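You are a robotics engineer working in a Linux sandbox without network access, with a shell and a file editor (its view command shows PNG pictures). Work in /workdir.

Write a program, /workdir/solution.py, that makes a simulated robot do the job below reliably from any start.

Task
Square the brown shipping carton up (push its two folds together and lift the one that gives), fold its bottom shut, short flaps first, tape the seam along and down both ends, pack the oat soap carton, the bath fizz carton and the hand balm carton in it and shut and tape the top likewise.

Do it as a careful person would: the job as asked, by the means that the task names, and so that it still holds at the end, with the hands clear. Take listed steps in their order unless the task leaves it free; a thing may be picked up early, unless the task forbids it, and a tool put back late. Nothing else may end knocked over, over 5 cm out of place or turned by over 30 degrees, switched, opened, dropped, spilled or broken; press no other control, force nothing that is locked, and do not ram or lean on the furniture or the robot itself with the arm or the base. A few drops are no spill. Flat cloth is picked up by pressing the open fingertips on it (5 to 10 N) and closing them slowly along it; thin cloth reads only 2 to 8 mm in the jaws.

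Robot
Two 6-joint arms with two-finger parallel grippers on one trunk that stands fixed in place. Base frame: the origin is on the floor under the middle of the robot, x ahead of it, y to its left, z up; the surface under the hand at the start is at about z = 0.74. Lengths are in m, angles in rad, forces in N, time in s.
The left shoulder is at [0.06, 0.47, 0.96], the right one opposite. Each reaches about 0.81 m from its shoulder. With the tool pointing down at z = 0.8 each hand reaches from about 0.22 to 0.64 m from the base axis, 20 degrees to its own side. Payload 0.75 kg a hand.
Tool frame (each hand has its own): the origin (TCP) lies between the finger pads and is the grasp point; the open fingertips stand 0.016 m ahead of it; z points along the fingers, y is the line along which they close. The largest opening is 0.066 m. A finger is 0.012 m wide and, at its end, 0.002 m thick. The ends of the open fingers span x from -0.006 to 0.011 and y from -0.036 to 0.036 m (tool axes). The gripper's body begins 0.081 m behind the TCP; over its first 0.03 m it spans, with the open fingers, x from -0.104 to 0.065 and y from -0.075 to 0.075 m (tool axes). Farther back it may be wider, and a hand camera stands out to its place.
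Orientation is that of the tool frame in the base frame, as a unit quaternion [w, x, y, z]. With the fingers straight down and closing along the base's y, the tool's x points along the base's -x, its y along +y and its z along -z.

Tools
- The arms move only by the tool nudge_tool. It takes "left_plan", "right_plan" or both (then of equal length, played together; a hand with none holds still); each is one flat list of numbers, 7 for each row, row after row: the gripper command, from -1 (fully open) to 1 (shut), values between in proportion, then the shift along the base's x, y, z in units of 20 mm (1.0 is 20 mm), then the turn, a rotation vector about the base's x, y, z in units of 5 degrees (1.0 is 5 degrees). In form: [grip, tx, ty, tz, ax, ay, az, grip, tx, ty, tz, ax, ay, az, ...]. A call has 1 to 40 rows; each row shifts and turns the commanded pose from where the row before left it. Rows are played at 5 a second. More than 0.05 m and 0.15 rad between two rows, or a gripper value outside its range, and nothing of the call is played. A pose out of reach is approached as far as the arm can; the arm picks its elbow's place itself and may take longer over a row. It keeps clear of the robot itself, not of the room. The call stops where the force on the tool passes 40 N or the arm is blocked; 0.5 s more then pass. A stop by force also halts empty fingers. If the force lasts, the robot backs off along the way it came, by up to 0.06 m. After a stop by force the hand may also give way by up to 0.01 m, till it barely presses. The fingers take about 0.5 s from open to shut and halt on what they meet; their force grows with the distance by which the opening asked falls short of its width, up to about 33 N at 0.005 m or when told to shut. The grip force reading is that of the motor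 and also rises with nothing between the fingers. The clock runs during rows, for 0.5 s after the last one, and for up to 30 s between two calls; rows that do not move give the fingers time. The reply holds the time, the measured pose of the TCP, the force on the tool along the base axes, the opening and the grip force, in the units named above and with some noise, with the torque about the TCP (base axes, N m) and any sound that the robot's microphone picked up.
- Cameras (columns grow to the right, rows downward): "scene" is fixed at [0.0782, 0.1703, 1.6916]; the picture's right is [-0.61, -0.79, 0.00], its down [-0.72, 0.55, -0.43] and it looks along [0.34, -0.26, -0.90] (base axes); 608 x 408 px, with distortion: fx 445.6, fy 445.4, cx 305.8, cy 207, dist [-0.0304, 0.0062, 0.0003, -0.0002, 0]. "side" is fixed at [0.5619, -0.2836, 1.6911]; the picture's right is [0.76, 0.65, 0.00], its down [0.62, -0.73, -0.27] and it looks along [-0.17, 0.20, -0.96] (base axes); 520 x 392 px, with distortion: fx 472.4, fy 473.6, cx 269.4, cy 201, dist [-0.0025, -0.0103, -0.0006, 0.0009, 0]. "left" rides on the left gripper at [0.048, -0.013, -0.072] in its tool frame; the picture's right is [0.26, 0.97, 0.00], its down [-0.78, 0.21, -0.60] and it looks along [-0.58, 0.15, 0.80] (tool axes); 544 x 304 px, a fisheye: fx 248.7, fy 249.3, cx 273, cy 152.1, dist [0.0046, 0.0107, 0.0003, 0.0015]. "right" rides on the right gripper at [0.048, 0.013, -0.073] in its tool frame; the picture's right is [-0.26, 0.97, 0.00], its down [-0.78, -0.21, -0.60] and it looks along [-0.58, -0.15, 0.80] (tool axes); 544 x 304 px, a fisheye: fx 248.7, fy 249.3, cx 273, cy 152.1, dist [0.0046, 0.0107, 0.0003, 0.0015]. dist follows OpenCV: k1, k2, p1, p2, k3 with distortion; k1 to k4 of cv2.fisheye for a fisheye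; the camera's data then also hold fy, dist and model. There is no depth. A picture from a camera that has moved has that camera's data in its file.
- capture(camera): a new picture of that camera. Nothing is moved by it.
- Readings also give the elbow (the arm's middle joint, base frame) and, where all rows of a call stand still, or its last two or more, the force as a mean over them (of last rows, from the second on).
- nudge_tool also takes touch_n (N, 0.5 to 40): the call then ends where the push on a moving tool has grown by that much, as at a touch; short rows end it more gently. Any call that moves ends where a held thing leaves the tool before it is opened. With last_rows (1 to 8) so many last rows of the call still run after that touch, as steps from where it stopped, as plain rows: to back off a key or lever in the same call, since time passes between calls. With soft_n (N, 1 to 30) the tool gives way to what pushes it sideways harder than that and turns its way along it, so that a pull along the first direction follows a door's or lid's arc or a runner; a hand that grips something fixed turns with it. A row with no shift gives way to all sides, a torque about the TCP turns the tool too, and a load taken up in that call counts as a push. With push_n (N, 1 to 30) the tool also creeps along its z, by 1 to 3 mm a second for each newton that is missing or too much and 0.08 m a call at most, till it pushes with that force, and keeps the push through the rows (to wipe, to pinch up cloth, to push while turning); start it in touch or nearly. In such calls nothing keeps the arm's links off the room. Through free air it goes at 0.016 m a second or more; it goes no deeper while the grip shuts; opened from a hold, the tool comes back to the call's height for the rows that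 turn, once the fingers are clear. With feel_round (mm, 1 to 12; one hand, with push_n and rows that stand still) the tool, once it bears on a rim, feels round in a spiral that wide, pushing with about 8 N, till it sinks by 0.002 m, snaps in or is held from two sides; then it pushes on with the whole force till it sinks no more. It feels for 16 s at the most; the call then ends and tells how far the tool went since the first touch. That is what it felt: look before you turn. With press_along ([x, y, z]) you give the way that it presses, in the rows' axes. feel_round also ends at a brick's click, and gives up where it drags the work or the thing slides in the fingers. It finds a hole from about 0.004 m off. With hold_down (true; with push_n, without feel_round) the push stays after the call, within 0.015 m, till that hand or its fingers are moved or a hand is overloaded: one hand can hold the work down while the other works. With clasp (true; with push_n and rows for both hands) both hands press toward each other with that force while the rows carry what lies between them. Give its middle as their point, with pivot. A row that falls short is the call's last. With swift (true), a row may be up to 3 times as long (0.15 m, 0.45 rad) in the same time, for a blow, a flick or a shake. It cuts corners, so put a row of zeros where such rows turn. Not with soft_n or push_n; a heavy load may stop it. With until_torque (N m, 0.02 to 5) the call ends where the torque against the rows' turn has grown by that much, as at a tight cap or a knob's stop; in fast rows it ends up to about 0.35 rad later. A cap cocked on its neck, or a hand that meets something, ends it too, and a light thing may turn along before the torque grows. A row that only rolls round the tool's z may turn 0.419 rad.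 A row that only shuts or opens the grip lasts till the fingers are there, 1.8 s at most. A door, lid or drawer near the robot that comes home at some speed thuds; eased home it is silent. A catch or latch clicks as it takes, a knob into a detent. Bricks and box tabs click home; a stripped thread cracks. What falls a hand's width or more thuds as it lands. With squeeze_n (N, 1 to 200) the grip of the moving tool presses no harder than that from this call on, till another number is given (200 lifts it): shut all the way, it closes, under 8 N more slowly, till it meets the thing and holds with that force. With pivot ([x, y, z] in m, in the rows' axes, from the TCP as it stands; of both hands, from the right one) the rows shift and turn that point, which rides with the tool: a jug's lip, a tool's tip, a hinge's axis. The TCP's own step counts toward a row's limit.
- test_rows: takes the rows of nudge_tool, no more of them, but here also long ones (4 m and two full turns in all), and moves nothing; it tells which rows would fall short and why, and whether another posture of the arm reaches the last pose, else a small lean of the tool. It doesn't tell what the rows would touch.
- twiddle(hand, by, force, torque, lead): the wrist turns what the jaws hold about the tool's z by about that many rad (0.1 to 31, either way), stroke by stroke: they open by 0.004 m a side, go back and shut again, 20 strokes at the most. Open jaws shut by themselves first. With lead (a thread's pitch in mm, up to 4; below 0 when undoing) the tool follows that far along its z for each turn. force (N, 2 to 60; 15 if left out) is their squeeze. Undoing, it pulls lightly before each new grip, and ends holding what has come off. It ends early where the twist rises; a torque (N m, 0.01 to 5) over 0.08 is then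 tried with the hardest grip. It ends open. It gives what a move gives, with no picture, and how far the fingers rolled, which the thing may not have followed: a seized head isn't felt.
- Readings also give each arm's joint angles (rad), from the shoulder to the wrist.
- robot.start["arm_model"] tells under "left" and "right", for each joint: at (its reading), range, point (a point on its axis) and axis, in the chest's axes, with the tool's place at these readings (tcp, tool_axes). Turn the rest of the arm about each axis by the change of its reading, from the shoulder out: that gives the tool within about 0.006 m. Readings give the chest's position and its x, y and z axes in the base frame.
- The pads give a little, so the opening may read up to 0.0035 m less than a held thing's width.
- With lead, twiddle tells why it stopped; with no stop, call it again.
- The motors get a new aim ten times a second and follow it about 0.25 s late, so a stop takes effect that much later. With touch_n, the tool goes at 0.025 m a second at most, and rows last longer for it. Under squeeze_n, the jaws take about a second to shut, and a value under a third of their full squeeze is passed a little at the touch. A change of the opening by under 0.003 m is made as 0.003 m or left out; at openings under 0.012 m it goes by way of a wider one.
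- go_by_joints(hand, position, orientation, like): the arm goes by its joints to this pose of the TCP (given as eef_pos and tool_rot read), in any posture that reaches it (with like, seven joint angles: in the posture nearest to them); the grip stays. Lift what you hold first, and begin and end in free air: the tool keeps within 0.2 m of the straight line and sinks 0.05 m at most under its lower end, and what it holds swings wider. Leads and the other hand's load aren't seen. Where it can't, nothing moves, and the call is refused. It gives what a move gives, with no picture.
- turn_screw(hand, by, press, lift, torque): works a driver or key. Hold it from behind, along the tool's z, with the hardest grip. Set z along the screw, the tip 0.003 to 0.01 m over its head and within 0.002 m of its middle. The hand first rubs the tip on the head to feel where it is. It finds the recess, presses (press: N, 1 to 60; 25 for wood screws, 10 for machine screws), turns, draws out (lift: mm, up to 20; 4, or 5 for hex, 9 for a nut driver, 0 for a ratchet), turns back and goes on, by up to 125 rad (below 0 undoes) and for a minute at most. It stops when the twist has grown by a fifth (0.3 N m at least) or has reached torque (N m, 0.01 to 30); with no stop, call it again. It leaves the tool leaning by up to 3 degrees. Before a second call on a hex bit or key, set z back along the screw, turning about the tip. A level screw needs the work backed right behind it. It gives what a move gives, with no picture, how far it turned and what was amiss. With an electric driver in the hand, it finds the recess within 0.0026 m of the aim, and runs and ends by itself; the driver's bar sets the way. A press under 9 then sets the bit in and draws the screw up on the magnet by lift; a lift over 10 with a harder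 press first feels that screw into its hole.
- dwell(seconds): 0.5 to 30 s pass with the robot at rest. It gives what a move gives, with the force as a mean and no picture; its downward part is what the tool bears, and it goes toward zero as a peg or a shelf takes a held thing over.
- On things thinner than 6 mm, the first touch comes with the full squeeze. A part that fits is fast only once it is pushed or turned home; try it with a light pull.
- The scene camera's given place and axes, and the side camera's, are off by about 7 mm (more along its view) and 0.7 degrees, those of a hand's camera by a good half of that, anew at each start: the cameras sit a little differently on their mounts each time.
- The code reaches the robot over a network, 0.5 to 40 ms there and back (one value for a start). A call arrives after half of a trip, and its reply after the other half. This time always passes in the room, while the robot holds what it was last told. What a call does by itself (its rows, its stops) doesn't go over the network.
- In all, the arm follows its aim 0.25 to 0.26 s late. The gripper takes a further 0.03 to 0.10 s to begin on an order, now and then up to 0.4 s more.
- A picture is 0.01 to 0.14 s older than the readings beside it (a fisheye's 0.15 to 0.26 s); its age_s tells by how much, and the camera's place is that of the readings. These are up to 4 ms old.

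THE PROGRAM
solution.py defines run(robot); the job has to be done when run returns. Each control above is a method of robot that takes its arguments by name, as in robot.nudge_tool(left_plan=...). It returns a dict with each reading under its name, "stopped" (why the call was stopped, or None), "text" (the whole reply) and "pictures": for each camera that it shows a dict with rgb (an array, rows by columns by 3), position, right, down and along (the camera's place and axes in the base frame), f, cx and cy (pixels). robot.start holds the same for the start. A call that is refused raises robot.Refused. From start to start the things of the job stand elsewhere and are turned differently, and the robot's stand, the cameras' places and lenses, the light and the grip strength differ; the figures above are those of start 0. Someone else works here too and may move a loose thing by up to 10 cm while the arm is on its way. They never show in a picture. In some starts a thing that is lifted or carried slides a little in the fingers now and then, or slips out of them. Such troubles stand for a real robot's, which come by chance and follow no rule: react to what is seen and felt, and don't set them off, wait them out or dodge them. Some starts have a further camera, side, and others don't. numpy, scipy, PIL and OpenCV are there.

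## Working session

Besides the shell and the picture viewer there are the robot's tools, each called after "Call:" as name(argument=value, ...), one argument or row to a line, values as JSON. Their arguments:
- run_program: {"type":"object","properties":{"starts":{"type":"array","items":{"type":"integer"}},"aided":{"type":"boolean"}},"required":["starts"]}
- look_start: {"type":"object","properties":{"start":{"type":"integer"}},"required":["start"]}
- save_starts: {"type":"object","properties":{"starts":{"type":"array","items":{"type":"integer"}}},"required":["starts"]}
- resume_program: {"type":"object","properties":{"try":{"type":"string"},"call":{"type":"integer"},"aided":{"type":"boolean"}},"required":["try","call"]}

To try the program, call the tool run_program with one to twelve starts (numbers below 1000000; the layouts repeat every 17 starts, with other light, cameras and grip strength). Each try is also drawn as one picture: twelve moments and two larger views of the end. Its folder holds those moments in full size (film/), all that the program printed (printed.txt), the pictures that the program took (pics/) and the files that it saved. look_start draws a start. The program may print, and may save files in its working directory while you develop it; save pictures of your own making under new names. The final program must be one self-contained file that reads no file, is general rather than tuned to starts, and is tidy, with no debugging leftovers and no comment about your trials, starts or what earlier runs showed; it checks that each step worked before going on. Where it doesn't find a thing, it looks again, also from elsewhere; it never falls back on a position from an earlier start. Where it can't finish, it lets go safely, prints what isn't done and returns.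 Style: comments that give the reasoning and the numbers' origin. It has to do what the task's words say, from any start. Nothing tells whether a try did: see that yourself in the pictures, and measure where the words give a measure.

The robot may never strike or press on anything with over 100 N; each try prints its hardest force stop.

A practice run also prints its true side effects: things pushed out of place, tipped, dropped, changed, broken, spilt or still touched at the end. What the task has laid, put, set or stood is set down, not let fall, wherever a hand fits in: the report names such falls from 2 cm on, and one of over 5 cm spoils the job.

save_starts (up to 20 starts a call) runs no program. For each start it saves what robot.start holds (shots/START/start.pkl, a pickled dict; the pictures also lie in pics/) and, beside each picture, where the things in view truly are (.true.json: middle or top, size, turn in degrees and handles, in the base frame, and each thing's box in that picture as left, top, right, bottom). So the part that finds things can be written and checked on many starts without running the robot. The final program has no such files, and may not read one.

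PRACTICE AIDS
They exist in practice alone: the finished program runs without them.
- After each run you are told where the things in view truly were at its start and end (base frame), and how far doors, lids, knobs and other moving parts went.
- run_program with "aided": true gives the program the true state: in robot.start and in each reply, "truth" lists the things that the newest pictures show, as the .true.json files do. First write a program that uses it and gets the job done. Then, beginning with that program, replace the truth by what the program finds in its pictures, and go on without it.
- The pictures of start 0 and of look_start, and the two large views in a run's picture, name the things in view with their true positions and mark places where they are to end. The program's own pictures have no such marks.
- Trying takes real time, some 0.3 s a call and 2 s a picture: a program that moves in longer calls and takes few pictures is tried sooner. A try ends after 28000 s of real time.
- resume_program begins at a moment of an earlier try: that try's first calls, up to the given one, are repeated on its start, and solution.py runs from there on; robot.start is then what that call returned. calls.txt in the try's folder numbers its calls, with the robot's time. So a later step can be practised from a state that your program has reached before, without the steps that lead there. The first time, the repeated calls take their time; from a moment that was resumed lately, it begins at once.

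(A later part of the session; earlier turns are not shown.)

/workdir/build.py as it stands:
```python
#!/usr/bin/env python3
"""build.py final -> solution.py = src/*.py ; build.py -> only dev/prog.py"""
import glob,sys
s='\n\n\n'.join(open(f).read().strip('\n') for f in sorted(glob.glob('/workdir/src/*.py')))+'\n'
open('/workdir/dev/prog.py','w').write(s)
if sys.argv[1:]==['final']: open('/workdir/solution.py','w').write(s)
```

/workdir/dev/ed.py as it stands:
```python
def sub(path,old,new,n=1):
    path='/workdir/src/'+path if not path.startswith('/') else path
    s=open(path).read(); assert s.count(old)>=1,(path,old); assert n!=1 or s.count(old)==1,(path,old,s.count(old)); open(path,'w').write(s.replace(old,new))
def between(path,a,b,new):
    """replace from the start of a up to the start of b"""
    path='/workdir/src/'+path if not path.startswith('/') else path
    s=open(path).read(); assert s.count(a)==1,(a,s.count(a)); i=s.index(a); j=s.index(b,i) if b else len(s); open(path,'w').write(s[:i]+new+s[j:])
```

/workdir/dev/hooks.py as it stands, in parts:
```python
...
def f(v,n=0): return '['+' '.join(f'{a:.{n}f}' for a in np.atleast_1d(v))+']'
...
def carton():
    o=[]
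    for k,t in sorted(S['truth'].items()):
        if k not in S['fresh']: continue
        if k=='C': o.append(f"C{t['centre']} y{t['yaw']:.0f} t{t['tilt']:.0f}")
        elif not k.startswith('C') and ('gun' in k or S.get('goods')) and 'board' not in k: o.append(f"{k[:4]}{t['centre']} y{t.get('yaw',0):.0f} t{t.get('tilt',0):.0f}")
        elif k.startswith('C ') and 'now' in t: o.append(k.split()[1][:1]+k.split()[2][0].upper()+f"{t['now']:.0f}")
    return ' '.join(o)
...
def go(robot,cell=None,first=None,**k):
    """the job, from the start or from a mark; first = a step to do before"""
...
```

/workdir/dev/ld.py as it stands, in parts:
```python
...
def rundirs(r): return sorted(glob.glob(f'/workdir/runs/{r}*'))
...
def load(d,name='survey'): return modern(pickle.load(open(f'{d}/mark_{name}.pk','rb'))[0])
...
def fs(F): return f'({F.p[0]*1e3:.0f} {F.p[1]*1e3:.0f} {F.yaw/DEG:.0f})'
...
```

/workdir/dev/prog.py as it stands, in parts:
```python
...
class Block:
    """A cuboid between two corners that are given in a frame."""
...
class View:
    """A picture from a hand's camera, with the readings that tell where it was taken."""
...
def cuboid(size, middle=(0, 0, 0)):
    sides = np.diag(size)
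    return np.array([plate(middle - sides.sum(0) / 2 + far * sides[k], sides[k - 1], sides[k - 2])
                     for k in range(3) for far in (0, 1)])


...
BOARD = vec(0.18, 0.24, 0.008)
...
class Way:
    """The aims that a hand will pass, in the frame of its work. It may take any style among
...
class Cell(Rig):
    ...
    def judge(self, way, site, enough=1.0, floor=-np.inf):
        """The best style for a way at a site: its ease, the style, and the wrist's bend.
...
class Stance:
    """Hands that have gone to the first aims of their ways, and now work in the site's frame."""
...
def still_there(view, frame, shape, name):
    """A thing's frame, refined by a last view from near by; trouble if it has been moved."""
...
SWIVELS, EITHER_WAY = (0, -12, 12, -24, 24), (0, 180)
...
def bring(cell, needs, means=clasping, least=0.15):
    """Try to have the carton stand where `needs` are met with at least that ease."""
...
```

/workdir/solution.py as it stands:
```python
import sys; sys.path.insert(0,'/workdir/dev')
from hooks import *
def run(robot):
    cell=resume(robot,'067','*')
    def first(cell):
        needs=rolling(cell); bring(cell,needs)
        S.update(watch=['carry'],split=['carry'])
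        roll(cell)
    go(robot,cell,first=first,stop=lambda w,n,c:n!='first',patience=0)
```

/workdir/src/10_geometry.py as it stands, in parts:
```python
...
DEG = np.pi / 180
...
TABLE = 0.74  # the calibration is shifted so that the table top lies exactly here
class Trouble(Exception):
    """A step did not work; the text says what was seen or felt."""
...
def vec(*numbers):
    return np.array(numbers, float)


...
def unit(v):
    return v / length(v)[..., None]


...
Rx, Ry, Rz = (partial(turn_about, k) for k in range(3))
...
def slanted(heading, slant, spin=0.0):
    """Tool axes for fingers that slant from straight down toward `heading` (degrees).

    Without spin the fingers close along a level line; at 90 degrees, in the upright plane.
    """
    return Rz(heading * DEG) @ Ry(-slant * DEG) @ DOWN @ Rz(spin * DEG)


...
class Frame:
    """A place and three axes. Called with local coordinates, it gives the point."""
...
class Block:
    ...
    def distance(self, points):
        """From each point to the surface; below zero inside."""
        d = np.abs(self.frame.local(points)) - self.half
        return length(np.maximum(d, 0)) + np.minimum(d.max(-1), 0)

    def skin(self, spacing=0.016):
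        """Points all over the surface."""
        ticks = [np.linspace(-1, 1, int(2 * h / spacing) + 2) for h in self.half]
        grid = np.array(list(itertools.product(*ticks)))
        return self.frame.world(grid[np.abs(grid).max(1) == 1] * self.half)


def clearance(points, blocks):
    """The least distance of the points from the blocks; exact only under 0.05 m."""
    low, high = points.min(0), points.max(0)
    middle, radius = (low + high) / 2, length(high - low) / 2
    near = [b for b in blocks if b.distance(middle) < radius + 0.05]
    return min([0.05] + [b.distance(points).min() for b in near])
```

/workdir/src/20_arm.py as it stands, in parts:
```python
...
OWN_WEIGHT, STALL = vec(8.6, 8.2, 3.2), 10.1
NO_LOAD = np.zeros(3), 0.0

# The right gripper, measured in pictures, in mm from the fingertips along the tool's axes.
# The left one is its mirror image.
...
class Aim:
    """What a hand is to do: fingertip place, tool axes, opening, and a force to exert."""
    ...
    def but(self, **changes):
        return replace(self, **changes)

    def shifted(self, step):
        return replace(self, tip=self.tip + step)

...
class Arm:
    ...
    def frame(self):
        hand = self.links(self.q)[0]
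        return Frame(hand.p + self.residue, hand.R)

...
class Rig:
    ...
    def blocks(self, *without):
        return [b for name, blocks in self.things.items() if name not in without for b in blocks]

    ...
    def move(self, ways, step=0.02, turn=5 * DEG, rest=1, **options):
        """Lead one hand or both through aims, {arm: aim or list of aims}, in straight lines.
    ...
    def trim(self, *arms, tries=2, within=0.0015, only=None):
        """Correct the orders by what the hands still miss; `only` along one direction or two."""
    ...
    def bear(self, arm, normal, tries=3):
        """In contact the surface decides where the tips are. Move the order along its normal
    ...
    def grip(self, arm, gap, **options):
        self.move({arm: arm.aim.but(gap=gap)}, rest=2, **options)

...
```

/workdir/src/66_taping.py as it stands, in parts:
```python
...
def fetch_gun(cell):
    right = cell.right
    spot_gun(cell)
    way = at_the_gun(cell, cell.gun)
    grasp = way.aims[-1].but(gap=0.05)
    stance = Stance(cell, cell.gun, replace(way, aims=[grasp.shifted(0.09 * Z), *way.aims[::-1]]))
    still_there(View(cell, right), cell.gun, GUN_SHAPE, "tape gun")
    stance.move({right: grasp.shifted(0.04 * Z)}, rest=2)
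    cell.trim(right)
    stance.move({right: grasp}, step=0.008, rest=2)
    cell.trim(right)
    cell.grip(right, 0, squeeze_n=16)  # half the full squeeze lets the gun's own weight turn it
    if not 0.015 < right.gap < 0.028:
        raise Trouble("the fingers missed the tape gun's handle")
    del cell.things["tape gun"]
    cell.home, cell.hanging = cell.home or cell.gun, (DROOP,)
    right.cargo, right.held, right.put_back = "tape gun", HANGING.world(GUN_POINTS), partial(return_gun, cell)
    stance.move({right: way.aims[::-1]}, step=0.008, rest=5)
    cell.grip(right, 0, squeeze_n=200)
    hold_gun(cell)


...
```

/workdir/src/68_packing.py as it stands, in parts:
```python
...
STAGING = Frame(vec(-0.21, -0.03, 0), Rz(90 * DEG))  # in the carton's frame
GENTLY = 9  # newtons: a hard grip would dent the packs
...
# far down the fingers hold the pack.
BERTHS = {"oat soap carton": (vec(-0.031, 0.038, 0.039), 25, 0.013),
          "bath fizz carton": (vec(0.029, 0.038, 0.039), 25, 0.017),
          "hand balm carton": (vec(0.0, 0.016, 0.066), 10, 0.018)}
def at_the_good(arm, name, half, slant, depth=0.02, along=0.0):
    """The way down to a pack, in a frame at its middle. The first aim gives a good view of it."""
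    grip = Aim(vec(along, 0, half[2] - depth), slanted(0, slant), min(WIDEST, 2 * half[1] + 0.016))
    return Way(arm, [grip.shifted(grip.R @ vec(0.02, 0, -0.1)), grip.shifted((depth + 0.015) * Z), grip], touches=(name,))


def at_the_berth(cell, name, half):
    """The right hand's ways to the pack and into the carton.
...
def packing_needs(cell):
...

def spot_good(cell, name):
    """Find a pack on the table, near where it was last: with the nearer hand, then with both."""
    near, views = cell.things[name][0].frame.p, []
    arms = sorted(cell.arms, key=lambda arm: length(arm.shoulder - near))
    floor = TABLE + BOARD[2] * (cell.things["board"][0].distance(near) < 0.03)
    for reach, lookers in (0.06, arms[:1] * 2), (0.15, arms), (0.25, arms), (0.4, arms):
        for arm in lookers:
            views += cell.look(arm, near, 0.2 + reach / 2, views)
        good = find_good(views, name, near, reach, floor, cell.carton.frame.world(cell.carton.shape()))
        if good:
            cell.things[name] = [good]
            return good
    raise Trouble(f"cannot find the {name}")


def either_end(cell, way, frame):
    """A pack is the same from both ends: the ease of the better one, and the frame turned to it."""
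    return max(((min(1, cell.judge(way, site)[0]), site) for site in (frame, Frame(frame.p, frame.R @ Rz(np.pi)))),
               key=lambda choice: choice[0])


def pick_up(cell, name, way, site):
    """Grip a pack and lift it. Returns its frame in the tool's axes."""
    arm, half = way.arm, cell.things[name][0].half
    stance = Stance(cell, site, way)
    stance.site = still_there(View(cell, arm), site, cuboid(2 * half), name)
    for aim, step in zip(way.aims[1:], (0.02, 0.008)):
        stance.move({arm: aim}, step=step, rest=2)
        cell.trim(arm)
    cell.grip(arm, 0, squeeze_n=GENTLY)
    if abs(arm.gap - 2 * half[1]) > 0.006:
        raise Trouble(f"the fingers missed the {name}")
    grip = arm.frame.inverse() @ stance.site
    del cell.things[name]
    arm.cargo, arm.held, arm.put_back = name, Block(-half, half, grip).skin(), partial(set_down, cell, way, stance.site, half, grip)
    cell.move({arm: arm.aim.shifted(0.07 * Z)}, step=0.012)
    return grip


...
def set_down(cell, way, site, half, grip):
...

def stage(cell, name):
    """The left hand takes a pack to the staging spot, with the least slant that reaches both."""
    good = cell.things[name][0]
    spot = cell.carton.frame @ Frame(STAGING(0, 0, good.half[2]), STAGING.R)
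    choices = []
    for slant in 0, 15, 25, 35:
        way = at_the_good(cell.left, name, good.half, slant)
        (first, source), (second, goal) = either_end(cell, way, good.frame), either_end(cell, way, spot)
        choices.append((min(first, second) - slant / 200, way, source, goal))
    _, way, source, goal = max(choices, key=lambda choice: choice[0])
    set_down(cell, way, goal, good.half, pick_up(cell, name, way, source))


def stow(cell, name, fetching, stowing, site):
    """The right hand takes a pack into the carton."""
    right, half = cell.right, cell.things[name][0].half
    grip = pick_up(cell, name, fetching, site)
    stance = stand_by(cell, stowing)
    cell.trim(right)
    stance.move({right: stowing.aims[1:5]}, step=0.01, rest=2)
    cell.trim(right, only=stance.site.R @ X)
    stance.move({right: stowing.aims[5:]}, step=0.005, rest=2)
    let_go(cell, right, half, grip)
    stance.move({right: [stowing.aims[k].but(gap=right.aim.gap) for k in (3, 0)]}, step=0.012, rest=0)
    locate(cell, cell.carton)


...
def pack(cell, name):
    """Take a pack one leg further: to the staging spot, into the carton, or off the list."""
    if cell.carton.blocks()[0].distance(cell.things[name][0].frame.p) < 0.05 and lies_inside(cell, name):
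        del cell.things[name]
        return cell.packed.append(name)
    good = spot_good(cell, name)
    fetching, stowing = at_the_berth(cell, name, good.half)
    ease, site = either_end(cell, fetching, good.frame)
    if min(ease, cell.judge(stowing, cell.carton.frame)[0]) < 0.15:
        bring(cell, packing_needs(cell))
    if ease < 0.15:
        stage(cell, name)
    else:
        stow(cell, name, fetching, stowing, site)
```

```bash
cd /workdir && cat > dev/a.py <<'E'
from ed import *
between('68_packing.py','def pick_up','    cell.grip(arm, 0, squeeze_n=GENTLY)','''def pick_up(cell, name, way, site):
    """Grip a pack and lift it. Returns its frame in the tool's axes."""
    arm, half = way.arm, cell.things[name][0].half
    stance = Stance(cell, site, way)
    stance.site = still_there(View(cell, arm), site, cuboid(2 * half), name)
    stance.move({arm: way.aims[1]}, rest=2)
    cell.trim(arm)
    still_there(View(cell, arm), stance.site, cuboid(2 * half), name)
    stance.move({arm: way.aims[2]}, step=0.005, rest=2, touch_n=A_TOUCH)
    cell.trim(arm)
''')
between('68_packing.py','def stage','def stow','''def staging(cell, name, *frames):
    """The left hand's way with the least slant that reaches a pack at all these frames: the
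    ease, the way, and the frames turned to their better ends."""
    choices = []
    for slant in 0, 15, 25, 35:
        way = at_the_good(cell.left, name, cell.things[name][0].half, slant)
        eases, sites = zip(*(either_end(cell, way, frame) for frame in frames))
        choices.append((min(eases) - slant / 200, way, *sites))
    return max(choices, key=lambda choice: choice[0])


def stage(cell, name):
    """The left hand takes a pack to the staging spot."""
    good, needs = cell.things.pop(name)[0], packing_needs(cell)
    ready = cell.ease(needs, cell.carton.frame) > 0.4  # the pack itself may lie on the spot
    cell.things[name] = [good]
    if not ready:
        bring(cell, needs)
    _, way, source, goal = staging(cell, name, good.frame, cell.carton.frame @ Frame(STAGING(0, 0, good.half[2]), STAGING.R))
    set_down(cell, way, goal, good.half, pick_up(cell, name, way, source))


def draw_out(cell, name, fetching):
    """A pack lies too near to something to be gripped: slide it clear under a pair of fingertips."""
    good, choices = cell.things[name][0], []
    around = cell.blocks(name, "table", *["board"] * on_the_board(cell, good.frame.p))
    for reach, heading in itertools.product((0.04, 0.08, 0.12), np.arange(0, 360, 30) * DEG):
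        step = reach * Rz(heading) @ X
        goal = good.frame @ Frame(step, np.eye(3))
        path = [clearance(good.skin() + part * (goal.p - good.frame.p), around) for part in np.linspace(0, 1, 5)]
        ease = max(either_end(cell, fetching, goal)[0], staging(cell, name, goal)[0] - 0.3)
        if min(path[1:]) > min(path[0], 0.005) and ease > 0.3:
            # Pressed behind its middle, it does not tip over forward.
            touch = Aim(good.half * Z - 0.006 * unit(step), slanted(0, 10))
            aims = [touch.shifted(0.08 * Z), touch.shifted(0.012 * Z), touch.but(push=-5 * Z),
                    touch.but(push=-5 * Z).shifted(step), touch.shifted(step), touch.shifted(step + 0.08 * Z)]
            for arm in cell.arms:
                way = Way(arm, aims, tuple(range(0, 360, 30)), EITHER_WAY, (name,))
                choices.append((min(ease, 2 * cell.judge(way, good.frame, 0.5, 0)[0]) - 3 * reach, way, goal))
    if not choices:
        raise Trouble(f"the {name} is boxed in")
    _, way, goal = max(choices, key=lambda choice: choice[0])
    stance = Stance(cell, good.frame, way)
    stance.move({way.arm: way.aims[1]}, rest=2)
    cell.trim(way.arm)
    stance.move({way.arm: way.aims[2]}, step=0.004, rest=2)
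    cell.bear(way.arm, Z)
    cell.things[name] = [replace(good, frame=goal)]
    stance.move({way.arm: way.aims[3:]}, step=0.008)


''')
sub('68_packing.py','''    floor = TABLE + BOARD[2] * (cell.things["board"][0].distance(near) < 0.03)
''','''    floor = TABLE + BOARD[2] * on_the_board(cell, near)
''')
sub('68_packing.py','''def spot_good(''','''def on_the_board(cell, middle):
    return bool(cell.things["board"][0].distance(middle) < 0.025)


def spot_good(''')
between('68_packing.py','    if min(ease, cell.judge(stowing',None,'''    if ease > 0.15 and cell.judge(stowing, cell.carton.frame)[0] > 0.15:
        stow(cell, name, fetching, stowing, site)
    elif ease > 0.15:
        bring(cell, packing_needs(cell))
    elif staging(cell, name, good.frame)[0] > 0:
        stage(cell, name)
    else:
        draw_out(cell, name, fetching)
''')
sub('66_taping.py','''    stance.move({right: grasp}, step=0.008, rest=2)''','''    stance.move({right: grasp}, step=0.005, rest=2, touch_n=A_TOUCH)''')
sub('20_arm.py','''NO_LOAD = np.zeros(3), 0.0
''','''NO_LOAD = np.zeros(3), 0.0
A_TOUCH = 13  # newtons: more than the force reading jumps in free air, when the friction changes sides
''')
E
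cd dev && python3 a.py && cd .. && ./build.py && grep -n "class Block" -A28 src/10_geometry.py; cd dev; cat > a.py <<'E'
from ld import *
class Stop(Exception): pass
for s,n in (('9','827'),('5','961'),('5','996')):
    c=load(rundirs('067_start'+s)[0],n); name='bath fizz carton' if s=='9' else 'oat soap carton'
    T=pickle.load(open(rundirs('067_start'+s)[0]+f'/mark_{n}.pk','rb'))[1]['truth'][name]
    g=c.things[name][0]; c.things[name]=[replace(g,frame=Frame(vec(*T['centre'])+(0.003,0.003,0),Rz(T['yaw']*DEG)))]; g=c.things[name][0]
    fetching,stowing=at_the_berth(c,name,g.half)
    print(s,fs(c.carton.frame),fs(g.frame),either_end(c,fetching,g.frame)[0],staging(c,name,g.frame)[0],clearance(g.skin(),c.things['carton']))
    def St(cell,site,way): e=cell.judge(way,site); print('  ',way.arm.name,f(site.R@(way.aims[3].tip-way.aims[2].tip)*1e3),e); raise Stop
    prog.Stance=St; t=time.time()
    try: draw_out(c,name,fetching)
    except Stop: print('  ',time.time()-t)
E
python3 a.py
```

```text
117:class Block:
118-    """A cuboid between two corners that are given in a frame."""
119-
120-    def __init__(self, low, high, frame=BASE):
121-        self.half = np.subtract(high, low) / 2
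122-        self.frame = Frame(frame(*(low + self.half)), frame.R)
123-
124-    def distance(self, points):
125-        """From each point to the surface; below zero inside."""
126-        d = np.abs(self.frame.local(points)) - self.half
127-        return length(np.maximum(d, 0)) + np.minimum(d.max(-1), 0)
128-
129-    def skin(self, spacing=0.016):
130-        """Points all over the surface."""
131-        ticks = [np.linspace(-1, 1, int(2 * h / spacing) + 2) for h in self.half]
132-        grid = np.array(list(itertools.product(*ticks)))
133-        return self.frame.world(grid[np.abs(grid).max(1) == 1] * self.half)
134-
135-
136-def clearance(points, blocks):
137-    """The least distance of the points from the blocks; exact only under 0.05 m."""
138-    low, high = points.min(0), points.max(0)
139-    middle, radius = (low + high) / 2, length(high - low) / 2
140-    near = [b for b in blocks if b.distance(middle) < radius + 0.05]
141-    return min([0.05] + [b.distance(points).min() for b in near])Traceback (most recent call last):
  File "/workdir/dev/a.py", line 6, in <module>
    g=c.things[name][0]; c.things[name]=[replace(g,frame=Frame(vec(*T['centre'])+(0.003,0.003,0),Rz(T['yaw']*DEG)))]; g=c.things[name][0]
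                                         ~~~~~~~^^^^^^^^^^^^^^^^^^^^^^^^^^^^^^^^^^^^^^^^^^^^^^^^^^^^^^^^^^^^^^^^^^^
    raise TypeError("replace() should be called on dataclass instances")
TypeError: replace() should be called on dataclass instances
```

```bash
cd /workdir/dev && python3 - <<'E'
from ed import *
sub('68_packing.py','[replace(good, frame=goal)]','[Block(-good.half, good.half, goal)]')
sub('/workdir/dev/a.py','[replace(g,frame=Frame(','[Block(-g.half,g.half,Frame(')
E
../build.py; python3 a.py
```

```text
9 (337 -247 -95) (379 -71 174) -0.8871044186246781 -0.9579692432824692 0.036774988598053705
   right [24 32 0] (np.float64(0.5091080125571773), (60, 180), 1)
   0.918219804763794
5 (346 -263 -85) (353 -108 -161) -2.436904826703196 -0.9970640875241775 0.0015725553454109947
   left [-26 76 0] (np.float64(-0.9970640875241775), (0, 0), 1)
   0.9099647998809814
5 (391 -255 -71) (353 -106 -163) -2.486344092907695 -0.9970640875241775 0.01055898118382409
   left [-23 77 0] (np.float64(-0.9970640875241775), (0, 0), 1)
   0.899205207824707
```

```bash
cd /workdir/dev && python3 - <<'E'
from ed import *
between('68_packing.py','def draw_out','    stance = Stance(cell, good.frame, way)','''def draw_out(cell, name, fetching):
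    """A pack lies too near to something to be gripped: slide it clear under a fingertip or its back."""
    good, choices = cell.things[name][0], []
    around = cell.blocks(name, "table", *["board"] * on_the_board(cell, good.frame.p))
    for reach, heading in itertools.product((0.04, 0.08, 0.12), np.arange(0, 360, 30) * DEG):
        step = reach * Rz(heading) @ X
        goal = good.frame @ Frame(step, np.eye(3))
        path = [clearance(good.skin() + part * (goal.p - good.frame.p), around) for part in np.linspace(0, 1, 5)]
        then = max(either_end(cell, fetching, goal)[0], staging(cell, name, goal)[0] - 0.3)
        if min(path[1:]) < min(path[0], 0.005) or then < 0.3:
            continue
        for arm, R in itertools.product(cell.arms, (slanted(0, 10), slanted(0, 44, -90))):
            touch = Aim(good.half * Z - 0.006 * unit(step), R)  # pressed behind its middle, it does not tip over
            aims = [touch.shifted(0.08 * Z), touch.shifted(0.012 * Z), touch.but(push=-5 * Z),
                    touch.but(push=-5 * Z).shifted(step), touch.shifted(step), touch.shifted(step + 0.08 * Z)]
            way = Way(arm, aims, tuple(range(0, 360, 30)), EITHER_WAY, (name,))
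            ease, style, _ = cell.judge(way, good.frame, floor=0.1)
            choices += [(min(then, 2 * ease) - 3 * reach, way, goal)] if style else []
    if not choices:
        raise Trouble(f"the {name} is boxed in")
    _, way, goal = max(choices, key=lambda choice: choice[0])
''')
E
../build.py; python3 a.py; cd ..; cat > solution.py <<'E'
import sys; sys.path.insert(0,'/workdir/dev')
from hooks import *
def run(robot): go(robot,goods=1,patience=5)
E
```

```text
9 (337 -247 -95) (379 -71 174) -0.8871044186246781 -0.9579692432824692 0.036774988598053705
   left [24 32 0] (np.float64(1.1236981069375254), (90, 0), 1)
   1.1133065223693848
5 (346 -263 -85) (353 -108 -161) -2.436904826703196 -0.9970640875241775 0.0015725553454109947
   left [-26 76 0] (np.float64(1.0007207243458245), (90, 0), 1)
   0.9937393665313721
5 (391 -255 -71) (353 -106 -163) -2.486344092907695 -0.9970640875241775 0.01055898118382409
   left [-23 77 0] (np.float64(1.1969264182391015), (90, 0), 1)
   1.0205042362213135
```

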